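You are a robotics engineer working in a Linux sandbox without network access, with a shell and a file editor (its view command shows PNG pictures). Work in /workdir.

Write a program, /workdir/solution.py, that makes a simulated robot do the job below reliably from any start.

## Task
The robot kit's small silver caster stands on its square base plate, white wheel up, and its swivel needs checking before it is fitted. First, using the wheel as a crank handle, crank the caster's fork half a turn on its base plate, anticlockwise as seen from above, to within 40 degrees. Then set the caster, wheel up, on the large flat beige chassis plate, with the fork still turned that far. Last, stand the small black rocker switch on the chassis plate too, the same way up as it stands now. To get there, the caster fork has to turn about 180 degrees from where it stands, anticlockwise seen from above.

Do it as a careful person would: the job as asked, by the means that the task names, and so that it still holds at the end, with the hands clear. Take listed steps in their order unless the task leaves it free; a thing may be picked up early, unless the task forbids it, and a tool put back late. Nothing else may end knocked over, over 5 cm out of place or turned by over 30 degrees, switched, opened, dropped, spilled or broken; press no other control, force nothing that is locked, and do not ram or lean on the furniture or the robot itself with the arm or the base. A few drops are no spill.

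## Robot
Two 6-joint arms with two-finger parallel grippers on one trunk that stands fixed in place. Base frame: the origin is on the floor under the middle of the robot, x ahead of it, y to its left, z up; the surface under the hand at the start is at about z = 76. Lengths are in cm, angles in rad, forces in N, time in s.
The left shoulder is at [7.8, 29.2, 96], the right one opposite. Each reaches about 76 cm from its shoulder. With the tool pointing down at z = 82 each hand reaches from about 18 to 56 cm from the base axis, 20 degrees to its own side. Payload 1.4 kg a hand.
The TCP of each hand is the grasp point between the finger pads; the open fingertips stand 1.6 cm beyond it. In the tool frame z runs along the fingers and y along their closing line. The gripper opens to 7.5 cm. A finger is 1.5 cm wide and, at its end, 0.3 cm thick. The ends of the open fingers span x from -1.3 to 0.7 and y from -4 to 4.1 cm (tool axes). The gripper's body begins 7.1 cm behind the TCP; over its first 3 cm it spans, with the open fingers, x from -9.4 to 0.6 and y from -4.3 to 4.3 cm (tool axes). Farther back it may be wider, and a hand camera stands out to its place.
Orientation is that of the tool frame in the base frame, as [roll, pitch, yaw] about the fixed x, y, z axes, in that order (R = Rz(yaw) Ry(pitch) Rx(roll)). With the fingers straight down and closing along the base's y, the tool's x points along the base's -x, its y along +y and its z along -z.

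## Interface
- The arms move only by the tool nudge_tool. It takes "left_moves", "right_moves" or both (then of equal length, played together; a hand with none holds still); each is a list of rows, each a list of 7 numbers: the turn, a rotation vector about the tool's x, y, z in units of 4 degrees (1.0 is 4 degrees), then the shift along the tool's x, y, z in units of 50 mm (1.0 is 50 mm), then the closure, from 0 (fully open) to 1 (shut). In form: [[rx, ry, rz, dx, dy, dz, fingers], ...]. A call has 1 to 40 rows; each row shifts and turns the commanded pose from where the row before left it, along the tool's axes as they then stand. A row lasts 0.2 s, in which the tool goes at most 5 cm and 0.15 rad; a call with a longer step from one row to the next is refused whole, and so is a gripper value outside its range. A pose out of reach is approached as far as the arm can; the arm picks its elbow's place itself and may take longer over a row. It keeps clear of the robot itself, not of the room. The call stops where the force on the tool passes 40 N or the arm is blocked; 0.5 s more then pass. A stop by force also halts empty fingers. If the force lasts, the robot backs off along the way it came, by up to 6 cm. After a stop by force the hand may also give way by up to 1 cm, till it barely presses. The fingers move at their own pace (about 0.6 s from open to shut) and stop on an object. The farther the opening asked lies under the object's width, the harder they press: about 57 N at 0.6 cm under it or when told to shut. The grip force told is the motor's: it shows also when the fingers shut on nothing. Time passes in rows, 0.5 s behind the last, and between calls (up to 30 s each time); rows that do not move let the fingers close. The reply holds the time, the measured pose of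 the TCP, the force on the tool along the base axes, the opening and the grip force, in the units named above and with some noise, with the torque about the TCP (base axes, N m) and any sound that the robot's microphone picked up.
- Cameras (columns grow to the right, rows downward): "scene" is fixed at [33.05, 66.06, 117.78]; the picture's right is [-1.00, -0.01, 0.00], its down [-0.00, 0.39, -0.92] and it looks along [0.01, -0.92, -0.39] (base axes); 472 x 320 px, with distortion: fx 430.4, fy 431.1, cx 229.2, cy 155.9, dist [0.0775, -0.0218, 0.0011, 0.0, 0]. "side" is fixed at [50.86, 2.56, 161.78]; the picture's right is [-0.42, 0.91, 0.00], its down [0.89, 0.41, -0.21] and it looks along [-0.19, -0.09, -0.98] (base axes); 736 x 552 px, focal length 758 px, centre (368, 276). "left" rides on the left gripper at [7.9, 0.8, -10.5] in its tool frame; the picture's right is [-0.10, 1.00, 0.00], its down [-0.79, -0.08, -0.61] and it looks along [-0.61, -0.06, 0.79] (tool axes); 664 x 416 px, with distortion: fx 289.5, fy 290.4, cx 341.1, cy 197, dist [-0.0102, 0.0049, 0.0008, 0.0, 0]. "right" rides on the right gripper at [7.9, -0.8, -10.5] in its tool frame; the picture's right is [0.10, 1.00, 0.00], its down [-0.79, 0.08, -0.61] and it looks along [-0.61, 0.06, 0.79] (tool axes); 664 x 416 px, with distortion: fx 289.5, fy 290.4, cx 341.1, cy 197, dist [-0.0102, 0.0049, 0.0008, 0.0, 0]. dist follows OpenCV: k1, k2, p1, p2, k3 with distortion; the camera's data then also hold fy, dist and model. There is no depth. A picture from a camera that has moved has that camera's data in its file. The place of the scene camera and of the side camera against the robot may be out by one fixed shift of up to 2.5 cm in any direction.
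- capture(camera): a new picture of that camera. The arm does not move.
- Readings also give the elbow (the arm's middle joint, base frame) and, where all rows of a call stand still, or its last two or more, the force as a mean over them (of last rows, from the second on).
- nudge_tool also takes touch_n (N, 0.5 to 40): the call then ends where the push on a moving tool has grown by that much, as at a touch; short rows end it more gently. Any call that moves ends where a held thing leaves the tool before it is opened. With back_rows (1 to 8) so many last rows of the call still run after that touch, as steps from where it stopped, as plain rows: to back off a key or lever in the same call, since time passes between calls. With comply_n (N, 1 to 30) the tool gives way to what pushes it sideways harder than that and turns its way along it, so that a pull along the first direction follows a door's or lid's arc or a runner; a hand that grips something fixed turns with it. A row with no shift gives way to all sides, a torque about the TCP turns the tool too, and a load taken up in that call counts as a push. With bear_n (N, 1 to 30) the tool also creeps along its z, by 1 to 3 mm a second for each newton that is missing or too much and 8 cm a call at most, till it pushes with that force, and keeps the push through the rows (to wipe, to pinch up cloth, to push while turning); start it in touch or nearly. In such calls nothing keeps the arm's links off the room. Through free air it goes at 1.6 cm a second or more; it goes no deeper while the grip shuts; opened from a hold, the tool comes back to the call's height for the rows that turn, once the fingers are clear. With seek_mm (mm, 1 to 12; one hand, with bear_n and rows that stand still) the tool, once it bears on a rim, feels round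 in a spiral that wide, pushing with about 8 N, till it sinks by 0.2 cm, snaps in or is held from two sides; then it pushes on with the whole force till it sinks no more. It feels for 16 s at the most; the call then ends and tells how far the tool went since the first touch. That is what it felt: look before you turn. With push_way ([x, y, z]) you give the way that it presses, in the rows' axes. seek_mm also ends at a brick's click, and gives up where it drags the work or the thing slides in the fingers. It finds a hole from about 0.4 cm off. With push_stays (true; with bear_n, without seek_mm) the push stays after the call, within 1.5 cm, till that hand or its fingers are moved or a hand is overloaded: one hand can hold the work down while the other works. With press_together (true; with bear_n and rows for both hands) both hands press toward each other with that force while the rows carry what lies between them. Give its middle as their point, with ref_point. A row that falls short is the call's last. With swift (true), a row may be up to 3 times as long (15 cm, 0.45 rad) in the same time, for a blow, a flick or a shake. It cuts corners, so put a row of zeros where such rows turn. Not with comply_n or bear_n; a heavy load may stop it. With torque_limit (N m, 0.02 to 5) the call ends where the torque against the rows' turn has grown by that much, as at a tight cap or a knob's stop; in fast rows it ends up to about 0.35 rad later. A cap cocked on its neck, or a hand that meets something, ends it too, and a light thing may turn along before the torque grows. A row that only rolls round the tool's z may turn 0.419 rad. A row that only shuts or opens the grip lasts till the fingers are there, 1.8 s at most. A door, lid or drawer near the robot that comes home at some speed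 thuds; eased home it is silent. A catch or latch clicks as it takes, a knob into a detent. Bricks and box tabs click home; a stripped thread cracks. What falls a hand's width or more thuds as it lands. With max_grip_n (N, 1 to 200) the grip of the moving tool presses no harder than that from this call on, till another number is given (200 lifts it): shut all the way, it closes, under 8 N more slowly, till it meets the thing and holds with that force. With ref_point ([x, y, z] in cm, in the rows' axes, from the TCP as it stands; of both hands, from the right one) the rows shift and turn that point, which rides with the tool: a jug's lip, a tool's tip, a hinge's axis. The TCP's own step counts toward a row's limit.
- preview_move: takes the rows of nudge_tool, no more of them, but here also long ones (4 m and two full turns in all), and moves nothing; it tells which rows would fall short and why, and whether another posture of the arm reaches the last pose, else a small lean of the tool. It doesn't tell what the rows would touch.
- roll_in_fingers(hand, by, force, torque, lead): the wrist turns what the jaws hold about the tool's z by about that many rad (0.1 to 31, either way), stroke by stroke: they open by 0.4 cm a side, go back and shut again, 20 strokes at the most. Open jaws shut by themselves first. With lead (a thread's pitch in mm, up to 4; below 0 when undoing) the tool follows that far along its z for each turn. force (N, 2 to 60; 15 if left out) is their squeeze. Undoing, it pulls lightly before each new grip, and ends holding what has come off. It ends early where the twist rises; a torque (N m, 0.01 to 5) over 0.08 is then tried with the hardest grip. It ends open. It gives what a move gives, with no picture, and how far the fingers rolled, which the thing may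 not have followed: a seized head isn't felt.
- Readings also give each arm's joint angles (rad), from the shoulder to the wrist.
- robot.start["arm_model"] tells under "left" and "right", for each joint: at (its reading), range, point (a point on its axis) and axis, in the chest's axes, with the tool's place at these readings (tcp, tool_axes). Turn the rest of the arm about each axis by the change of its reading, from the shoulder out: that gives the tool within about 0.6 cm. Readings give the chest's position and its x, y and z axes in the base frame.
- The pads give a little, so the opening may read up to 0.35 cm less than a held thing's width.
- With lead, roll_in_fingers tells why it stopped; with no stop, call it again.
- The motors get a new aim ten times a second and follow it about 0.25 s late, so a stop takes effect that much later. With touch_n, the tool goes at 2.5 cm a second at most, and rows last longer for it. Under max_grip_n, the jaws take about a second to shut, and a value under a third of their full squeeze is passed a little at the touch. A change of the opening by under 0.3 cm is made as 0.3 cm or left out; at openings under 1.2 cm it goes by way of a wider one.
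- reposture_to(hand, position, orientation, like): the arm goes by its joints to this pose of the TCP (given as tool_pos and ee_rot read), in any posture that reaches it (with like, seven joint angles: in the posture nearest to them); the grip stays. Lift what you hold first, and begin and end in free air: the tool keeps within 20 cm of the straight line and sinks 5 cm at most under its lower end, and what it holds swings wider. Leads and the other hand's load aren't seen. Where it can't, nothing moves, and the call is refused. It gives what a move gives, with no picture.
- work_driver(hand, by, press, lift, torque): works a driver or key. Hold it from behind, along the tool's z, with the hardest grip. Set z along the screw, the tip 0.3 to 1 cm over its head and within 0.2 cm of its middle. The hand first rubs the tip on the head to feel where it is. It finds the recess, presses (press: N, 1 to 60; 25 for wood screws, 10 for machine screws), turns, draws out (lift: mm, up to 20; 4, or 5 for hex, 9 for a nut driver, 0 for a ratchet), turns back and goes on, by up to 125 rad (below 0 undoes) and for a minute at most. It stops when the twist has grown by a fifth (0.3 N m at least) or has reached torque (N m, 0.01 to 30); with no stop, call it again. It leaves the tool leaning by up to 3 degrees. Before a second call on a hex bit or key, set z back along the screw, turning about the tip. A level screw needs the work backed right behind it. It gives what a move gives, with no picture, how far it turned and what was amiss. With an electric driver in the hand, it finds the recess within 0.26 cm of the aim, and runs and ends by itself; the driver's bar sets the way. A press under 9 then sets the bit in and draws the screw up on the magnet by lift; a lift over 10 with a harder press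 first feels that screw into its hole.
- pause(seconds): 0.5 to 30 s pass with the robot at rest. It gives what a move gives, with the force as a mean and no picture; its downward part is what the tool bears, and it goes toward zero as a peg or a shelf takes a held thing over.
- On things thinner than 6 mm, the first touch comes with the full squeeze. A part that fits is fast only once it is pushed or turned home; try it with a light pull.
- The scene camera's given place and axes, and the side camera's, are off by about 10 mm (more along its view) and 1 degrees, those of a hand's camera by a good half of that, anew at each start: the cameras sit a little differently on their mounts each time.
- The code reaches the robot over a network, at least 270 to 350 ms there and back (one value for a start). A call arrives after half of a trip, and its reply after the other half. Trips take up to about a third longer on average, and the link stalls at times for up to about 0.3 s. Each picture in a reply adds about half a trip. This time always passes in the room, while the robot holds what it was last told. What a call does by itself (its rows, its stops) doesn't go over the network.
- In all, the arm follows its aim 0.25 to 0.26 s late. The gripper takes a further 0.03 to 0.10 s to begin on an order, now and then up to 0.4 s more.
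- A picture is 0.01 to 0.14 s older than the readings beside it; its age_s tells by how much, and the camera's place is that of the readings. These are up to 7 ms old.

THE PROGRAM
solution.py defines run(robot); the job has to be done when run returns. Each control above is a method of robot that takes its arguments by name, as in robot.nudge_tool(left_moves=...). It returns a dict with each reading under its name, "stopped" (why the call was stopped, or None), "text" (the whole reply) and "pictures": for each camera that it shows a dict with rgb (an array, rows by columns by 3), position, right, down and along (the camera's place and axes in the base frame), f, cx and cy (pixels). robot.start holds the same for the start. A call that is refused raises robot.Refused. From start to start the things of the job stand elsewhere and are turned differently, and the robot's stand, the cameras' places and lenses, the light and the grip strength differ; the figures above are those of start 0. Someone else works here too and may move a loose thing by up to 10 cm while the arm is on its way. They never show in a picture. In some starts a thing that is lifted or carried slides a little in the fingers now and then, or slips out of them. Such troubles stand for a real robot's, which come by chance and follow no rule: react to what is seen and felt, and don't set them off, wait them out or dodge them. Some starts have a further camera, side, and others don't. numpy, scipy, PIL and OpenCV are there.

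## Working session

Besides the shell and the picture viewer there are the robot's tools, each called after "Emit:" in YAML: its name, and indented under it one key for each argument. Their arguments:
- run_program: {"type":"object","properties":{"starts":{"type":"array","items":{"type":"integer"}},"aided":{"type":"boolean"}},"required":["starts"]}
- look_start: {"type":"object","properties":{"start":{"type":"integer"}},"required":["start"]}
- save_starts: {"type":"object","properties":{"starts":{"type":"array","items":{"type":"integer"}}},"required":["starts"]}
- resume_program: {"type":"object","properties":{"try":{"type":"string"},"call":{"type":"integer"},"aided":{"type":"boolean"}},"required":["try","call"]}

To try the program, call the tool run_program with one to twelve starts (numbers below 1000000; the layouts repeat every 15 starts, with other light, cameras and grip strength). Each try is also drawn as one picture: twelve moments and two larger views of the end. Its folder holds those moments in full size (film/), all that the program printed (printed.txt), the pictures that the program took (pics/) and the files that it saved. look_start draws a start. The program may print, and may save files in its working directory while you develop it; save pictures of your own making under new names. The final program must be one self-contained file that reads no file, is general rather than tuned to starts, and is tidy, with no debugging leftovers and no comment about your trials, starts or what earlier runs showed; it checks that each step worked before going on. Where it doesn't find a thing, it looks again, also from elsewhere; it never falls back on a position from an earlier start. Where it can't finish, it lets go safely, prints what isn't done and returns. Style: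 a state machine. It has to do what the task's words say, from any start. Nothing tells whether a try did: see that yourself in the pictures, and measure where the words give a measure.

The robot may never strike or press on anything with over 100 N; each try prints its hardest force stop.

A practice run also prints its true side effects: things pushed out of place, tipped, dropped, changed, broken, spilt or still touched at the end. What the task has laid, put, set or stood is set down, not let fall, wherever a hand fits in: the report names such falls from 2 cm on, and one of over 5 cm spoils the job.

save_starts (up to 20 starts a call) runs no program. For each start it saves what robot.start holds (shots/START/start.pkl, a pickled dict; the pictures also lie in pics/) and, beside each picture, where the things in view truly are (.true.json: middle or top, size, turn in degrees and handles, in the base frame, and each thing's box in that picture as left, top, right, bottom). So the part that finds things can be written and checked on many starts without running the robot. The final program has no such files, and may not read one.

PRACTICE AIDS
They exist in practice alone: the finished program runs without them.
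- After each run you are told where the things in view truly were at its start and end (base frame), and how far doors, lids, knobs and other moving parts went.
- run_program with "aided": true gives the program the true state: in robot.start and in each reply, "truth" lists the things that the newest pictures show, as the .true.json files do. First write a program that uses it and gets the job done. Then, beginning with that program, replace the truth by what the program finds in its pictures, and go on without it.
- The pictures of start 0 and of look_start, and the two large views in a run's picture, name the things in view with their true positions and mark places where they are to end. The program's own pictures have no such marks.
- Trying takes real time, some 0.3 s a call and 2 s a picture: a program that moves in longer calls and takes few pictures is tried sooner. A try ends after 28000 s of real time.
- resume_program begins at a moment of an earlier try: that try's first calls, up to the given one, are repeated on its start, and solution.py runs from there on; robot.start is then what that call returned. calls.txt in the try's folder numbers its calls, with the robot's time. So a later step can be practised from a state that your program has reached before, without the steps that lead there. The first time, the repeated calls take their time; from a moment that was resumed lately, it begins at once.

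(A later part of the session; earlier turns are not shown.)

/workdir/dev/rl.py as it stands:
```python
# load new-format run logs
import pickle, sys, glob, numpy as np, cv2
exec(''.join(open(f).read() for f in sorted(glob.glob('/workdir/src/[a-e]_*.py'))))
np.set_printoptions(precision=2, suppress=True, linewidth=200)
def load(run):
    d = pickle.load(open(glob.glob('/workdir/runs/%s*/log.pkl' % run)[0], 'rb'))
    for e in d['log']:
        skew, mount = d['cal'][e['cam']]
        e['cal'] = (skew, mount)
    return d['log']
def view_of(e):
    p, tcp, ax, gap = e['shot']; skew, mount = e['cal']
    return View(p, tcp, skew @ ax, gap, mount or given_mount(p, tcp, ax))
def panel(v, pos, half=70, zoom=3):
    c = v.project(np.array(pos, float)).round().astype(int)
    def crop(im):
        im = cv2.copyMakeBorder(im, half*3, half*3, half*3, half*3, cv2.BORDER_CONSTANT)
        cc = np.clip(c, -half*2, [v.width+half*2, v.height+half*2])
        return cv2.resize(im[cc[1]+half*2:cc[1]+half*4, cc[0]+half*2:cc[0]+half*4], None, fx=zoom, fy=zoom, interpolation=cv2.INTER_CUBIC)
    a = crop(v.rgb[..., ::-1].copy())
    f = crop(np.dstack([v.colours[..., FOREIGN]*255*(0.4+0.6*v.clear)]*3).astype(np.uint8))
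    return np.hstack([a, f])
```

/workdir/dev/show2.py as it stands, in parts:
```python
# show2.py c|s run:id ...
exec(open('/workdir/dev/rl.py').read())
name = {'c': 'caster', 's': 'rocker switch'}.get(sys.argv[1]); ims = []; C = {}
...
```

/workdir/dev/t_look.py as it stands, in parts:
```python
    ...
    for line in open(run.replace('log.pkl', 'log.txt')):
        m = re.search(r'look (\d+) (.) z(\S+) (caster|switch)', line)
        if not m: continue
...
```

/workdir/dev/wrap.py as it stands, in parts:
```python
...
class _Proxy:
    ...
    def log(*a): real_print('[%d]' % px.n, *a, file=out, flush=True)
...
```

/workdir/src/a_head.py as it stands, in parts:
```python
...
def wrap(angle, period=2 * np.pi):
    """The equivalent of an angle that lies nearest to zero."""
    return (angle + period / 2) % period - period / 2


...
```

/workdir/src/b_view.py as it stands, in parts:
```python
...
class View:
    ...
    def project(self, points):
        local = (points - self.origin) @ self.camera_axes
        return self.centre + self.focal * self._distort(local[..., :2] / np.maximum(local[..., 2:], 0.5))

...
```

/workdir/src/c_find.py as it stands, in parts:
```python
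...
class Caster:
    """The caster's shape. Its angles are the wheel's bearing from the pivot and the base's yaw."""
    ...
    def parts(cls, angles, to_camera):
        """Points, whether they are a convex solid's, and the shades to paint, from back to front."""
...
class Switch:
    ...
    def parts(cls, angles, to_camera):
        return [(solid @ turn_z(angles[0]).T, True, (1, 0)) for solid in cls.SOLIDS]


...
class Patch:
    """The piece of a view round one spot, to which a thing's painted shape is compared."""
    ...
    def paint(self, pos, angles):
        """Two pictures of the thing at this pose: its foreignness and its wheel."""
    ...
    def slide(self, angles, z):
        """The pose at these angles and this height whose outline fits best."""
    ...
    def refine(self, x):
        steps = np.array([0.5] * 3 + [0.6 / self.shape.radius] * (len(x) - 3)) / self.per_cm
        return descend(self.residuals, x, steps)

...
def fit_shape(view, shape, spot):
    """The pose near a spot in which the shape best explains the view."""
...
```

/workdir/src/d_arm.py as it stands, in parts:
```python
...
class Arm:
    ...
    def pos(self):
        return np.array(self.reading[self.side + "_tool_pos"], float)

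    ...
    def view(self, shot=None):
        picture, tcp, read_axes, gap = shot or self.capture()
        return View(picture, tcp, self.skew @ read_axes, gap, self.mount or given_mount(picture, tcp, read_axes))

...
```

View /workdir/v/s.png

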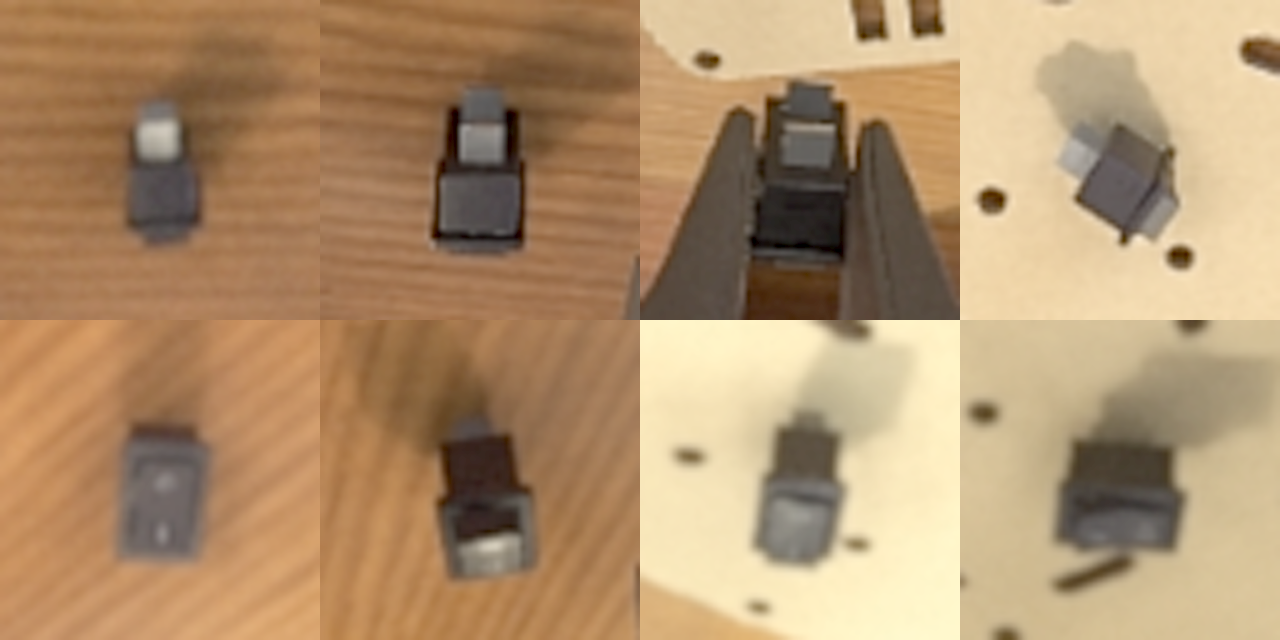

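```bash
cd /workdir
cat > dev/mk.py <<'E'
# cache of all near looks
exec(open('/workdir/dev/rl.py').read())
import re
out = []
for run in sorted(sum((glob.glob('/workdir/runs/%s*/log.pkl' % a) for a in sys.argv[1:]), [])):
    name = run.split('/')[-2]; L = load(name); seen = 0
    for line in open(run.replace('log.pkl', 'log.txt')):
        m = re.search(r'look (\d+) (.) z(\S+) (caster|switch)', line)
        if not m: continue
        seen += 1
        if name == '013_start59' and 6 < seen < 70: continue
        i = int(m[1]); e = L[i]
        out.append(dict(id='%s/%s:%d' % (name[:3], name[9:], i), kind=m[4], shot=e['shot'], cal=e['cal'], cam=e['cam'], truth=e['truth'], who=e['who']))
pickle.dump(out, open('/workdir/dev/looks.pkl', 'wb')); print(len(out))
E
python dev/mk.py 010 011 013
cat > dev/e1.py <<'E'
exec(open('/workdir/dev/rl.py').read())
from scipy.optimize import minimize
import time
cv2.setNumThreads(1)
D = pickle.load(open('/workdir/dev/looks.pkl', 'rb')); BY = {e['id']: e for e in D}
def tru(e):
    if e['kind'] == 'caster':
        t = e['truth']['caster']; c = np.array(t['centre']); w = np.array(e['truth']['caster wheel']['centre']) - np.array(e['truth']['caster fork']['centre']) * .0 - c
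        return c - (0, 0, .1), np.array([np.radians(t['yaw'] + e['truth']['caster fork']['now']), np.radians(t['yaw'])]), np.arctan2(w[1], w[0])
    t = e['truth']['rocker switch']; return np.array(t['centre']) - (0, 0, .7), np.radians([t['yaw']]), 0
if __name__ == '__main__':
    print([round(np.degrees(wrap(tru(e)[2] - tru(e)[1][0]))) for e in D if e['kind'] == 'caster'][::12])
    e = BY['013/55:30']; print(e['truth'])
E
python dev/e1.py
```

```text
403
[73, 72, 74, 74, 71, 71, 73, 73, 71, 70, 74, 74, 71, 73, 75, 72, 72, 72, 73, 76, 76, 70, 72, 72, 72, 73, 74, 72]
{'caster': {'name': 'caster', 'centre': [44.3, 16.2, 76.1], 'size': [3.4, 3.7, 0.3], 'yaw': -126.0, 'tilt': 0, 'foot_top_z': [76.0, 76.3]}, 'caster fork': {'name': 'caster fork', 'centre': [44.2, 16.3, 76.7], 'moves': 'turns', 'axis': [0.0, 0.0, 1.0], 'pivot': [44.3, 16.2, 76.3], 'now': 179.1, 'shut_open': [0.0, 360.0]}, 'caster wheel': {'name': 'caster wheel', 'centre': [43.4, 17.4, 78.1], 'moves': 'turns', 'axis': [0.81, 0.58, 0.0], 'pivot': [43.4, 17.4, 78.0], 'now': -121.4, 'shut_open': [0.0, 360.0]}, 'chassis plate': {'name': 'chassis plate', 'centre': [42.1, -14.6, 76.1], 'size': [20.5, 14.6, 0.3], 'yaw': 108.0, 'tilt': 0, 'foot_top_z': [76.0, 76.3]}, 'rocker switch': {'name': 'rocker switch', 'centre': [40.0, 6.9, 76.7], 'size': [1.6, 1.1, 1.4], 'yaw': 32.0, 'tilt': 0, 'foot_top_z': [76.0, 77.4]}, 'rocker': {'name': 'rocker', 'centre': [40.0, 6.9, 77.5], 'moves': 'turns', 'axis': [-0.53, 0.85, 0.0], 'pivot': [40.0, 6.9, 77.4], 'now': 11.0, 'shut_open': [11.0, -11.0]}}
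```

```bash
cd /workdir; cat > dev/e1.py <<'E'
import os; os.environ['OMP_NUM_THREADS']='1'; os.environ['OPENBLAS_NUM_THREADS']='1'
exec(open('/workdir/dev/rl.py').read())
from scipy.optimize import minimize
import time
from multiprocessing import Pool
cv2.setNumThreads(1)
D = pickle.load(open('/workdir/dev/looks.pkl', 'rb')); BY = {e['id']: e for e in D}
def tru(e):
    if e['kind'] == 'caster':
        t = e['truth']['caster']; c = np.array(t['centre'])
        return c - (0, 0, .1), np.radians([t['yaw'] + e['truth']['caster fork']['now'] + 72.5, t['yaw']])
    t = e['truth']['rocker switch']; return np.array(t['centre']) - (0, 0, .7), np.radians([t['yaw']])
def shape_of(e): return Caster if e['kind'] == 'caster' else Switch
def aerr(e, angles):
    a = tru(e)[1]
    return np.degrees([wrap(angles[0] - a[0]), wrap(angles[1] - a[1], np.pi)] if e['kind'] == 'caster' else [wrap(angles[0] - a[0], np.pi), 0])
def lean_of(e): return np.degrees(np.arccos(-(e['cal'][0] @ e['shot'][2])[2, 2]))
def pmap(f, items):
    with Pool(2) as p: return p.map(f, items, chunksize=4)
E
cat > dev/e2.py <<'E'
exec(open('/workdir/dev/e1.py').read())
def one(e): 
    s = fit_shape(view_of(e), shape_of(e), tru(e)[0]); return e['id'], np.r_[s.pos, s.angles], s.misfit
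R = pmap(one, D); pickle.dump({r[0]: r[1:] for r in R}, open('/workdir/dev/mask.pkl', 'wb'))
for i, x, m in R:
    e = BY[i]
    if m > 0.09 or np.abs(aerr(e, x[3:])).max() > 9: print(i, e['kind'][0], 'lean %.0f mis %.2f' % (lean_of(e), m), x[:3] - tru(e)[0], aerr(e, x[3:]).round(0))
E
time python dev/e2.py
```

```text
010/45:9 c lean 0 mis 0.36 [-0.09  0.52 -0.06] [  2. -36.]
010/45:33 c lean 14 mis 0.09 [-0.03  0.57  0.04] [-6.  0.]
010/45:41 s lean 9 mis 0.22 [ 0.18 -0.09 -0.62] [-3.  0.]
010/45:50 s lean 1 mis 0.13 [-0.11 -0.05  0.12] [-7.  0.]
011/46:23 c lean 25 mis 0.20 [ 0.24  0.16 -0.07] [4. 2.]
011/46:27 s lean 20 mis 0.11 [ 0.31  0.11 -0.34] [1. 0.]
011/46:28 s lean 30 mis 0.28 [ 1.21  0.32 -1.04] [-8.  0.]
011/46:37 s lean 16 mis 0.14 [ 0.39 -0.05 -0.45] [-10.   0.]
011/47:35 s lean 8 mis 0.13 [ 0.52 -0.1  -0.67] [-4.  0.]
011/47:36 s lean 1 mis 0.13 [-0.02 -0.15 -0.41] [-2.  0.]
011/48:28 s lean 20 mis 0.11 [ 0.6  -0.   -0.53] [-0.  0.]
011/48:29 s lean 15 mis 0.10 [ 0.11 -0.1  -0.25] [-5.  0.]
011/50:28 s lean 14 mis 0.10 [ 0.55  0.32 -0.29] [-1.  0.]
011/51:26 s lean 25 mis 0.10 [-0.25  0.87 -0.55] [2. 0.]
011/51:29 s lean 25 mis 0.54 [-2.74 -1.23  1.92] [-80.   0.]
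011/51:30 s lean 1 mis 0.11 [-0.03  0.2   0.07] [-0.  0.]
011/52:15 c lean 25 mis 0.33 [-0.69 -0.19  2.05] [158.  -3.]
011/52:26 c lean 25 mis 0.34 [-0.66  0.11  2.06] [155.  -2.]
011/52:61 s lean 4 mis 0.10 [ 0.12  0.07 -0.56] [-2.  0.]
013/49:27 s lean 14 mis 0.13 [ 0.42  1.17 -0.58] [4. 0.]
013/53:27 s lean 20 mis 0.14 [ 0.34  0.1  -0.04] [4. 0.]
013/53:28 s lean 1 mis 0.09 [ 0.03  0.12 -0.18] [2. 0.]
013/54:25 s lean 16 mis 0.16 [ 0.65  0.24 -1.12] [0. 0.]
013/55:30 c lean 30 mis 0.11 [-0.46  0.91  0.52] [10. 11.]
013/55:31 c lean 29 mis 0.12 [-0.71  1.38  0.82] [10. 12.]
013/55:36 c lean 29 mis 0.09 [-1.25  0.64  0.93] [-8. 87.]
013/55:39 c lean 30 mis 0.12 [-0.85  0.83  0.62] [-3.  0.]
013/55:40 c lean 31 mis 0.10 [-0.92  0.54  0.56] [-6. -1.]
013/55:42 c lean 30 mis 0.11 [-0.71  0.65  0.53] [-0. -0.]
013/55:43 c lean 30 mis 0.13 [-0.56  0.48  0.4 ] [1. 1.]
013/55:44 c lean 30 mis 0.09 [-0.97  0.63  0.61] [-6. -0.]
013/55:47 c lean 25 mis 0.63 [1.01 3.12 5.43] [-123.  -61.]
013/55:74 s lean 9 mis 0.16 [ 0.43  0.77 -0.36] [-0.  0.]
013/55:75 s lean 1 mis 0.13 [-0.05  0.49 -0.13] [-4.  0.]
013/57:8 c lean 40 mis 0.11 [-0.76  0.12 -0.35] [-10.   3.]
013/57:9 c lean 40 mis 1.74 [ 32.86 -12.84   0.44] [125.  77.]
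013/57:18 c lean 40 mis 0.11 [-0.85  0.2  -0.28] [-10.  -1.]
013/57:19 c lean 40 mis 0.16 [-0.56  0.45 -0.37] [ -8. -84.]
013/57:20 c lean 40 mis 0.20 [-0.29  0.23 -0.26] [ 6. 89.]
013/57:29 c lean 45 mis 0.19 [-1.57 -2.04  1.09] [17.  4.]
013/57:30 c lean 45 mis 0.26 [-0.87 -0.92  0.48] [-138.    2.]
013/57:31 c lean 46 mis 0.39 [-1.5  -0.07  0.18] [172. -50.]
013/57:40 c lean 45 mis 0.20 [-1.42 -1.65  0.87] [14.  4.]
013/57:41 c lean 44 mis 0.21 [-1.47 -2.21  1.1 ] [17.  7.]
013/57:50 c lean 45 mis 0.22 [-1.25 -1.99  1.02] [ 14. -78.]
013/57:59 c lean 45 mis 0.14 [-1.11 -0.56  0.52] [7. 0.]
013/57:60 c lean 45 mis 0.20 [-1.28 -1.47  0.81] [ 15. -82.]
013/57:61 c lean 45 mis 0.37 [-0.65 -0.74  0.41] [-127.  -18.]
013/57:70 c lean 45 mis 0.20 [-1.32 -1.83  0.96] [17.  4.]
013/57:79 c lean 45 mis 0.20 [-1.48 -2.01  1.08] [16.  9.]
013/57:80 c lean 45 mis 0.28 [-0.8  -0.5   0.21] [-134.    4.]
013/57:89 c lean 50 mis 0.39 [-0.73 -0.54  0.28] [-125.  -18.]
013/57:100 c lean 45 mis 0.19 [-1.45 -2.35  1.18] [18. 10.]
013/57:109 c lean 45 mis 0.19 [-1.27 -1.95  0.96] [ 12. -80.]
013/57:118 c lean 45 mis 0.20 [-1.32 -2.1   1.07] [14.  4.]
013/57:119 c lean 44 mis 0.33 [-0.99 -2.18  1.05] [-133.    9.]
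013/57:128 c lean 45 mis 0.13 [-1.04 -1.05  0.62] [10.  6.]
013/57:129 c lean 45 mis 0.21 [-1.42 -2.2   1.13] [16.  6.]
013/57:138 c lean 45 mis 0.20 [-1.39 -2.27  1.17] [16.  5.]
013/57:139 c lean 44 mis 0.29 [-0.96 -1.63  0.79] [-132.  -79.]
013/57:148 c lean 45 mis 0.20 [-1.41 -2.08  1.05] [16.  8.]
013/58:21 c lean 26 mis 0.08 [0.06 0.58 0.65] [10.  1.]
013/58:29 s lean 15 mis 0.09 [-0.22  0.07  0.17] [-4.  0.]
013/58:30 s lean 15 mis 0.10 [-0.05  0.17 -0.01] [-2.  0.]
013/58:33 s lean 14 mis 0.18 [ 0.11  0.14 -0.2 ] [-1.  0.]
013/58:34 s lean 0 mis 0.09 [-0.13  0.43  0.06] [-26.   0.]
013/59:92 c lean 35 mis 0.17 [-0.24 -0.7   0.71] [ 2. -1.]
013/59:93 c lean 34 mis 0.23 [-0.47 -0.72  0.65] [-9. -0.]
013/59:112 s lean 30 mis 0.18 [ 0.21  0.14 -0.84] [3. 0.]
013/59:113 s lean 29 mis 0.12 [ 0.28 -0.08 -0.9 ] [-4.  0.]
real	2m18.983s
user	4m32.521s
sys	0m2.110s
```

```bash
cd /workdir; cat > dev/e3.py <<'E'
exec(open('/workdir/dev/e1.py').read())
M = pickle.load(open('/workdir/dev/mask.pkl', 'rb'))
def squared_gradient(image):
    g = cv2.Sobel(image, cv2.CV_32F, 1, 0) + 1j * cv2.Sobel(image, cv2.CV_32F, 0, 1)
    return (g * g).sum(-1)
class EP(Patch):
    EPS = 0.25; SIG = 2.0; W = 1.5
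    def __init__(s, view, shape, pos, level, slack):
        super().__init__(view, shape, pos, level, slack)
        r, g, b = np.moveaxis(np.log(view.rgb.astype(np.float32) + 20), -1, 0)
        im = np.dstack([g, s.W * (r - b)]); im = cv2.GaussianBlur(im, (0, 0), 0.6 / min(s.zoom, 1))
        warp = np.column_stack([np.eye(2) / s.zoom, s.corner])
        s.im = cv2.warpAffine(im, warp, (s.size,) * 2, flags=cv2.INTER_LINEAR | cv2.WARP_INVERSE_MAP, borderMode=cv2.BORDER_REPLICATE)
        s.rgb = cv2.warpAffine(view.rgb, warp, (s.size,) * 2, flags=cv2.INTER_LINEAR | cv2.WARP_INVERSE_MAP, borderMode=cv2.BORDER_REPLICATE)
        e = squared_gradient(s.im)
        s.edges = e / (cv2.GaussianBlur(np.abs(e), (0, 0), s.SIG * max(s.zoom, 1)) + (s.EPS / max(s.zoom, 1)) ** 2) * s.clear
    def score(s, x):
        m = squared_gradient(np.dstack(s.paint(x[:3], x[3:])))
        return np.vdot(m, s.edges).real / (np.abs(m).sum() + 1e-6)
    def polish(s, x):
        ray = x[:3] - s.view.origin; ray /= np.linalg.norm(ray)
        u = np.cross(ray, s.view.camera_axes[:, 1]); u /= np.linalg.norm(u)
        B = np.zeros((len(x),) * 2); B[:3, :3] = np.array([u, np.cross(ray, u), ray * 10 / s.shape.radius]) / s.per_cm
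        B[3:, 3:] = np.eye(len(x) - 3) * 1.5 / s.shape.radius / s.per_cm
        r = minimize(lambda y: -s.score(x + y @ B), np.zeros(len(x)), method='Nelder-Mead', options=dict(initial_simplex=np.vstack([np.zeros(len(x)), 1.5 * np.eye(len(x))]), xatol=0.1, fatol=0.002, maxfev=250))
        return x + r.x @ B, -r.fun
def overlay(p, x, z=3):
    im = cv2.resize(p.rgb[..., ::-1], None, fx=z, fy=z, interpolation=cv2.INTER_CUBIC).copy()
    for pts, convex, sh in p.shape.parts(x[3:], p.view.origin - x[:3]):
        q = (((p.view.project(x[:3] + pts) - p.corner) * p.zoom + .5) * z - .5)
        q = (q * 16).round().astype(np.int32)
        cv2.polylines(im, [cv2.convexHull(q) if convex else q], True, (0, 255, 0), 1, cv2.LINE_AA, 4)
    return im
def sheet(ims, n=4, size=320):
    ims = [cv2.resize(i, (size, size), interpolation=cv2.INTER_AREA) for i in ims]
    while len(ims) % n: ims.append(ims[0] * 0)
    cv2.imwrite('/workdir/v/s.png', np.vstack([np.hstack(ims[i:i + n]) for i in range(0, len(ims), n)]))
Caster.detail = 16
if __name__ == '__main__':
    ims = []
    for i in sys.argv[1:]:
        e = BY[i]; v = view_of(e); pos, ang = tru(e); x0 = M[i][0].copy()
        if np.abs(aerr(e, x0[3:])).max() > 25 or abs(x0[2] - pos[2]) > 1.5:
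            p = Patch(v, shape_of(e), pos, pos[2], 1.6); x0 = min((p.refine(p.slide(ang, pos[2] + d)) for d in (0, .9)), key=lambda f: f[1] @ f[1])[0]
        p = EP(v, shape_of(e), x0[:3], pos[2], 0.0); t = time.time(); x, sc = p.polish(x0); x, sc = p.polish(x)
        print(i, 'mask', x0[:3] - pos, aerr(e, x0[3:]).round(0), '%.2f' % p.score(x0), '-> edge', x[:3] - pos, aerr(e, x[3:]).round(0), '%.2f  %.1fs' % (sc, time.time() - t))
        im = overlay(p, x); cv2.putText(im, i, (4, 18), 0, .6, (0, 255, 255), 1); ims.append(im)
    sheet(ims)
E
python dev/e3.py 010/45:19 010/45:31 013/55:34 013/55:60 011/52:15 013/55:31 013/55:38 013/55:40 013/57:9 013/57:29 013/57:30 013/59:93
```

```text
010/45:19 mask [-0.19  0.   -0.16] [7. 2.] 1.09 -> edge [-0.32 -0.01  0.05] [7. 0.] 1.20  0.1s
010/45:31 mask [-0.18  0.12 -0.15] [-3. -0.] 1.13 -> edge [-0.13  0.3   0.07] [-1.  1.] 1.24  0.1s
013/55:34 mask [-0.09  0.14  0.19] [-1. -2.] 1.11 -> edge [-0.13  0.18  0.26] [-1. -1.] 1.24  0.1s
013/55:60 mask [0.04 0.96 0.88] [0. 1.] 1.12 -> edge [-0.17  0.67  1.12] [2. 1.] 1.28  0.1s
011/52:15 mask [ 0.12 -0.34  1.27] [ 2. -6.] 1.22 -> edge [-0.06 -0.33  1.38] [ 1. -5.] 1.29  0.1s
013/55:31 mask [-0.71  1.38  0.82] [10. 12.] 0.62 -> edge [-0.13  0.19  0.18] [ 1. -3.] 1.19  0.2s
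013/55:38 mask [-1.36  0.7   0.76] [-7. -2.] 0.59 -> edge [-0.44  0.07  0.25] [-3. -2.] 1.08  0.2s
013/55:40 mask [-0.92  0.54  0.56] [-6. -1.] 0.72 -> edge [-0.3   0.03  0.21] [-2. -2.] 1.13  0.2s
013/57:9 mask [ 35.62 -13.23   0.55] [19. 19.] 0.15 -> edge [ 35.16 -13.36   0.44] [32. 11.] 0.33  0.1s
013/57:29 mask [-1.57 -2.04  1.09] [17.  4.] 0.42 -> edge [-0.95 -0.71  0.52] [ 8. -2.] 1.06  0.2s
013/57:30 mask [-0.91 -1.98  1.08] [5. 0.] 0.72 -> edge [-0.73 -1.03  0.62] [ 5. -0.] 1.16  0.1s
013/59:93 mask [-0.47 -0.72  0.65] [-9. -0.] 0.50 -> edge [-0.16 -0.26  0.23] [-3. -1.] 1.09  0.2s
```

View /workdir/v/s.png

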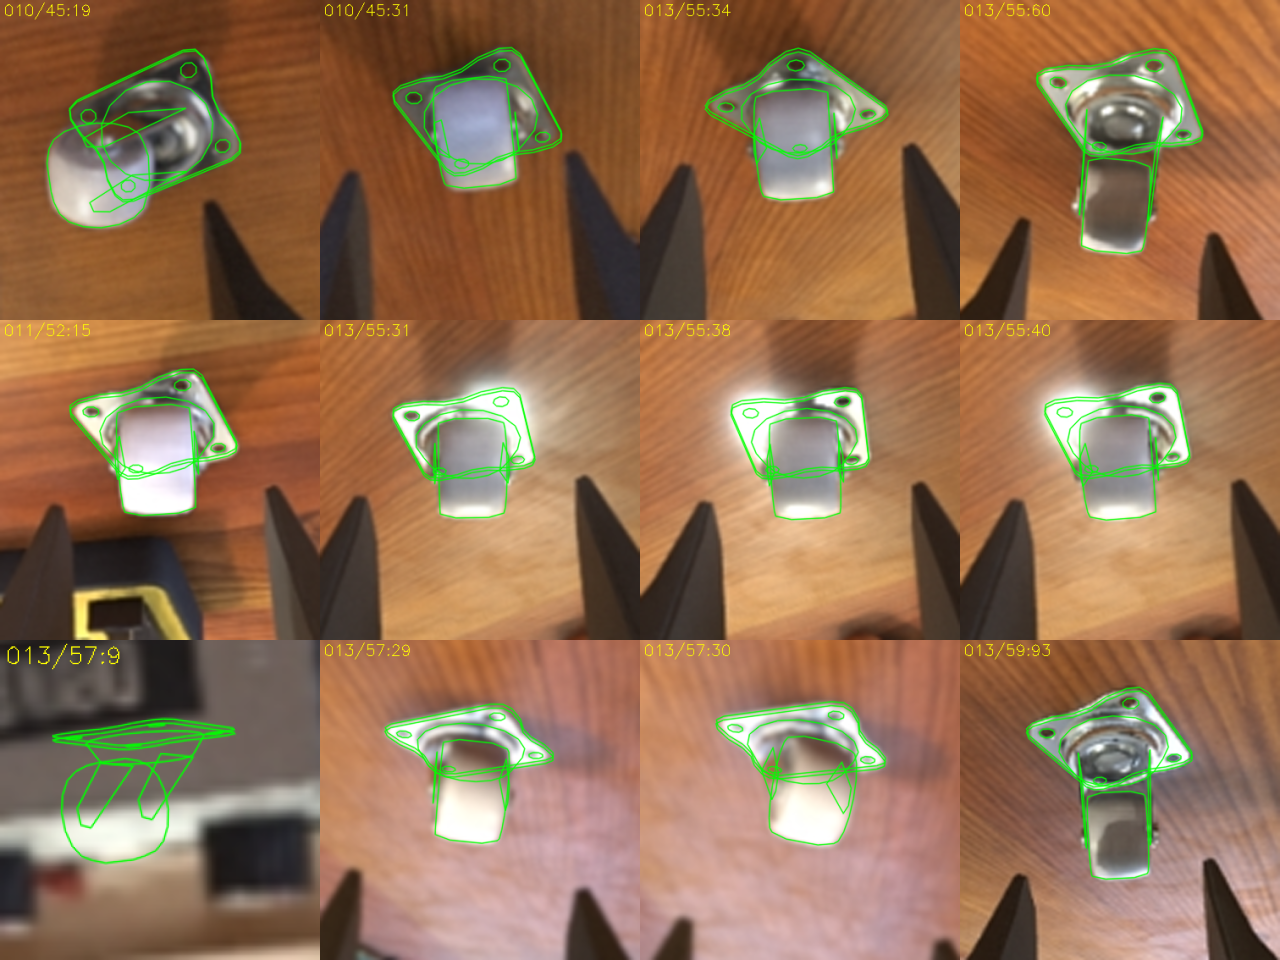

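```bash
cd /workdir; ls; wc -l src/*.py dev/*.py; cat src/a_head.py src/b_view.py
```

```text
dev
mont.py
pics
runs
shots
solution.py
src
start0
summ.py
v
   49 src/a_head.py
  148 src/b_view.py
  232 src/c_find.py
  218 src/d_arm.py
  474 src/e_job.py
   51 dev/cal.py
   14 dev/crops.py
   22 dev/ds.py
   19 dev/e1.py
    7 dev/e2.py
   48 dev/e3.py
   28 dev/e4.py
   25 dev/e5.py
   11 dev/e6.py
   14 dev/mk.py
    9 dev/mlog.py
   67 dev/motion0.py
   15 dev/rect.py
   22 dev/rl.py
   10 dev/show.py
   10 dev/show2.py
   20 dev/stats.py
   20 dev/t_base.py
   15 dev/t_col.py
   19 dev/t_fit.py
   25 dev/t_look.py
   14 dev/t_mask.py
   39 dev/t_skew.py
   19 dev/t_surv.py
   10 dev/tips.py
   30 dev/tips2.py
   59 dev/wrap.py
   51 dev/xlib.py
 1814 total
"""Crank a caster's fork half a turn, then set the caster and a rocker switch on the chassis plate.

Lengths are in cm, angles in rad and forces in N, in the robot's base frame. Everything is found
with the two hand cameras; the job itself is the state machine in class Job.
"""
from collections import namedtuple
from enum import Enum, auto
from functools import cached_property
from itertools import combinations, product

import cv2
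import numpy as np
from scipy.optimize import least_squares
from scipy.spatial.transform import Rotation

BENCH_Z = 76.0
PLATE_Z = BENCH_Z + 0.3
FULL_GAP = 7.5


def wrap(angle, period=2 * np.pi):
    """The equivalent of an angle that lies nearest to zero."""
    return (angle + period / 2) % period - period / 2


def ramp(value, zero, one):
    return np.clip((value - zero) / (one - zero), 0, 1)


def heading(angle):
    return np.array([np.cos(angle), np.sin(angle)])


def turn_z(angle):
    c, s = np.cos(angle), np.sin(angle)
    return np.array([[c, -s, 0], [s, c, 0], [0, 0, 1]])


def box(xs, ys, zs):
    return np.array(list(product(xs, ys, zs)), float)


def ring(radius, count=16):
    return radius * heading(np.arange(count) * 2 * np.pi / count).T


def prism(outline, zs):
    return np.array([(x, y, z) for x, y in outline for z in zs])


# ---------------------------------------------------------------- pictures

FOREIGN, LIGHTNESS, WOOD, BEIGE = range(4)   # the channels of View.colours
FINGER_APEX = np.array([0.68, 0.15, 1.5])   # the tip's corner nearest the camera, y from the pad
FINGER_SECTIONS = [box((-0.5, 0.7), (0, 0.3), (1.6,)),
                   box((-2.5, 1.0), (0, 1.15), (-2.5,)),
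                   box((-6.0, 1.1), (0, 2.6), (-6.3,))]
GRIPPER_BODY = box((-9.4, 1.0), (-6.5, 6.5), (-6.0, -9.5))


class View:
    """A hand camera's picture, with the pose of the hand that took it."""

    def __init__(self, picture, tcp, axes, gap, mount):
        self.rgb = picture["rgb"]
        self.height, self.width = self.rgb.shape[:2]
        self.focal = np.array([picture["f"], picture.get("fy", picture["f"])])
        self.centre = np.array([picture["cx"], picture["cy"]])
        self.dist = np.array(picture.get("dist", np.zeros(5)), float)
        self.tcp, self.axes, self.gap = tcp, axes, gap
        self.origin = tcp + axes @ mount[0]
        self.camera_axes = axes @ mount[1]
        self.clear = self._clear_of_gripper()

    @cached_property
    def colours(self):
        """Per pixel: how foreign it is to bench and plate (0 to 1), its lightness, how much it
        looks like the bench's wood and how much like the plate."""
        rgb = self.rgb.astype(np.float32)
        red, green, blue = np.moveaxis(np.log(rgb + 20), -1, 0)
        chroma, warmth = rgb[..., 0] - rgb[..., 2], red - blue
        foreign = np.minimum(ramp(chroma / self._background(chroma), 0.75, 0.2),
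                             ramp(warmth / self._background(100 * warmth) * 100, 0.95, 0.65))
        wood = ramp(red - green, 0.22, 0.32) * ramp(green - blue, 0.02, 0.12)
        wood_green = np.average(green, weights=wood * self.clear + 1e-6)
        beige = (1 - wood) * ramp(green - wood_green, 0.15, 0.4) * ramp(warmth, 0.15, 0.3)
        return np.dstack([foreign, green, wood, beige]).astype(np.float32)

    def _background(self, image):
        typical = max(np.percentile(image[self.clear > 0], 75), 10)
        filled = np.clip(np.where(self.clear, image, typical), 0.5 * typical, 255).astype(np.uint8)
        return cv2.resize(cv2.medianBlur(filled[::4, ::4].copy(), 51), (self.width, self.height))

    def _distort(self, xy):
        k1, k2, p1, p2, k3 = self.dist
        x, y = xy[..., 0], xy[..., 1]
        r2 = np.minimum(x * x + y * y, 2.5)
        gain = 1 + r2 * (k1 + r2 * (k2 + r2 * k3))
        return np.stack([x * gain + 2 * p1 * x * y + p2 * (r2 + 2 * x * x),
                         y * gain + 2 * p2 * x * y + p1 * (r2 + 2 * y * y)], -1)

    def project(self, points):
        local = (points - self.origin) @ self.camera_axes
        return self.centre + self.focal * self._distort(local[..., :2] / np.maximum(local[..., 2:], 0.5))

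    def rays(self, pixels):
        seen = (np.asarray(pixels, float) - self.centre) / self.focal
        xy = seen
        for _ in range(3):
            xy = xy + seen - self._distort(xy)
        return np.insert(xy, 2, 1.0, axis=-1) @ self.camera_axes.T

    def sample(self, image, points):
        """An image's values at a grid of points, and which of the points are in sight."""
        u, v = np.moveaxis(self.project(points).astype(np.float32), -1, 0)
        in_sight = cv2.remap(self.clear, u, v, cv2.INTER_NEAREST) > 0
        return cv2.remap(image, u, v, cv2.INTER_LINEAR, borderMode=cv2.BORDER_REPLICATE), in_sight

    def _clear_of_gripper(self):
        solids = [GRIPPER_BODY]
        for side, (upper, lower) in product((-1, 1), zip(FINGER_SECTIONS, FINGER_SECTIONS[1:])):
            solids.append((np.vstack([upper, lower]) + (0, self.gap / 2, 0)) * (1, side, 1))
        clear = np.ones((self.height, self.width), np.uint8)
        for solid in solids:
            outline = cv2.convexHull(self.project(self.tcp + solid @ self.axes.T).round().astype(np.int32))
            cv2.fillConvexPoly(clear, outline, 0)
        return cv2.erode(clear, np.ones((7, 7), np.uint8))


def on_level(origin, rays, z):
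    """Where rays from the origin meet the level z."""
    return origin + rays * (z - origin[..., 2:]) / np.minimum(rays[..., 2:], -1e-3)


def given_mount(picture, tcp, axes):
    """The camera's place and axes in the tool frame, as the robot tells them."""
    camera_axes = np.column_stack([picture[key] for key in ("right", "down", "along")])
    return axes.T @ (picture["position"] - tcp), axes.T @ camera_axes


def find_apex(brightness, guess, reach=36):
    """The pixel of a dark fingertip that points up into a lighter background."""
    corner = np.round(guess).astype(int) - reach
    patch = brightness[corner[1]:corner[1] + 3 * reach, corner[0]:corner[0] + 2 * reach]
    level = (np.percentile(patch[-12:], 15) + np.percentile(patch[:reach], 25)) / 2
    dark = cv2.resize(patch.astype(np.float32), None, fx=4, fy=4) < level
    labels = cv2.connectedComponents(dark.astype(np.uint8))[1]
    rows, columns = np.nonzero(labels == np.bincount(labels[-1], dark[-1]).argmax())
    return corner + np.array([columns[rows < rows.min() + 8].mean() + 0.5, rows.min()]) / 4 - 0.5


def mount_shift(views):
    """How far the camera sits off its given place (tool frame), from the fingertips; None if unsure."""
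    view = views[0]
    brightness = np.max([v.rgb[..., 0] for v in views], axis=0)
    tips = np.array([view.tcp + view.axes @ ((FINGER_APEX + (0, view.gap / 2, 0)) * (1, side, 1))
                     for side in (-1, 1)])
    rays = view.rays([find_apex(brightness, pixel) for pixel in view.project(tips)])
    sides = np.column_stack([-rays[0], rays[1]])
    depths = np.linalg.lstsq(sides, tips[1] - tips[0], rcond=None)[0]
    misfit = np.linalg.norm(sides @ depths - (tips[1] - tips[0]))
    shift = view.axes.T @ (tips.mean(0) - view.origin - depths @ rays / 2)
    return shift if misfit < 0.2 and np.linalg.norm(shift) < 2.0 else None


def hand_skew(views):
    """The rotation from the hand's read axes to its true ones, found by making the views agree
    on the bench's grain; None if unsure. Each view's place is allowed to be a little off."""
    sift = cv2.SIFT_create(contrastThreshold=0.015)
    features = [sift.detectAndCompute(cv2.cvtColor(v.rgb, cv2.COLOR_RGB2GRAY), v.clear) for v in views]
    pairs, rays = [], []
    for i, j in combinations([k for k, found in enumerate(features) if len(found[0]) > 1], 2):
        for best, second in cv2.BFMatcher().knnMatch(features[i][1], features[j][1], k=2):
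            if best.distance < 0.75 * second.distance:
                pairs.append((i, j))
                rays.append([views[i].rays(features[i][0][best.queryIdx].pt),
                             views[j].rays(features[j][0][best.trainIdx].pt)])
    if len(pairs) < 60:
        return None
    pairs, rays = np.array(pairs), np.array(rays)
    tcps, origins = np.array([v.tcp for v in views]), np.array([v.origin for v in views])

    def gaps(x):
        skew = Rotation.from_rotvec(x[:3]).as_matrix()
        cameras = (tcps + (origins - tcps) @ skew.T + 0.5 * x[3:].reshape(-1, 3))[pairs]
        spots = on_level(cameras, rays @ skew.T, BENCH_Z + 0.1)
        distance = np.linalg.norm(spots - cameras, axis=-1).mean(1, keepdims=True)
        return (spots[:, 0] - spots[:, 1])[:, :2] * (30 / distance) ** 2

    x = np.zeros(3 + 3 * len(views))
    for scale in np.repeat((1.5, 0.5, 0.2, 0.1), 2):
        weights = 1 / (1 + (np.linalg.norm(gaps(x), axis=1, keepdims=True) / scale) ** 2)
        weights *= 50 / np.linalg.norm(weights)
        x = least_squares(lambda y: np.append(gaps(y) * weights, y[3:]), x).x
    agreeing = np.sum(np.linalg.norm(gaps(x), axis=1) < 0.3)
    return Rotation.from_rotvec(x[:3]).as_matrix() if agreeing > 40 and np.linalg.norm(x[:3]) < 0.17 else None
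```

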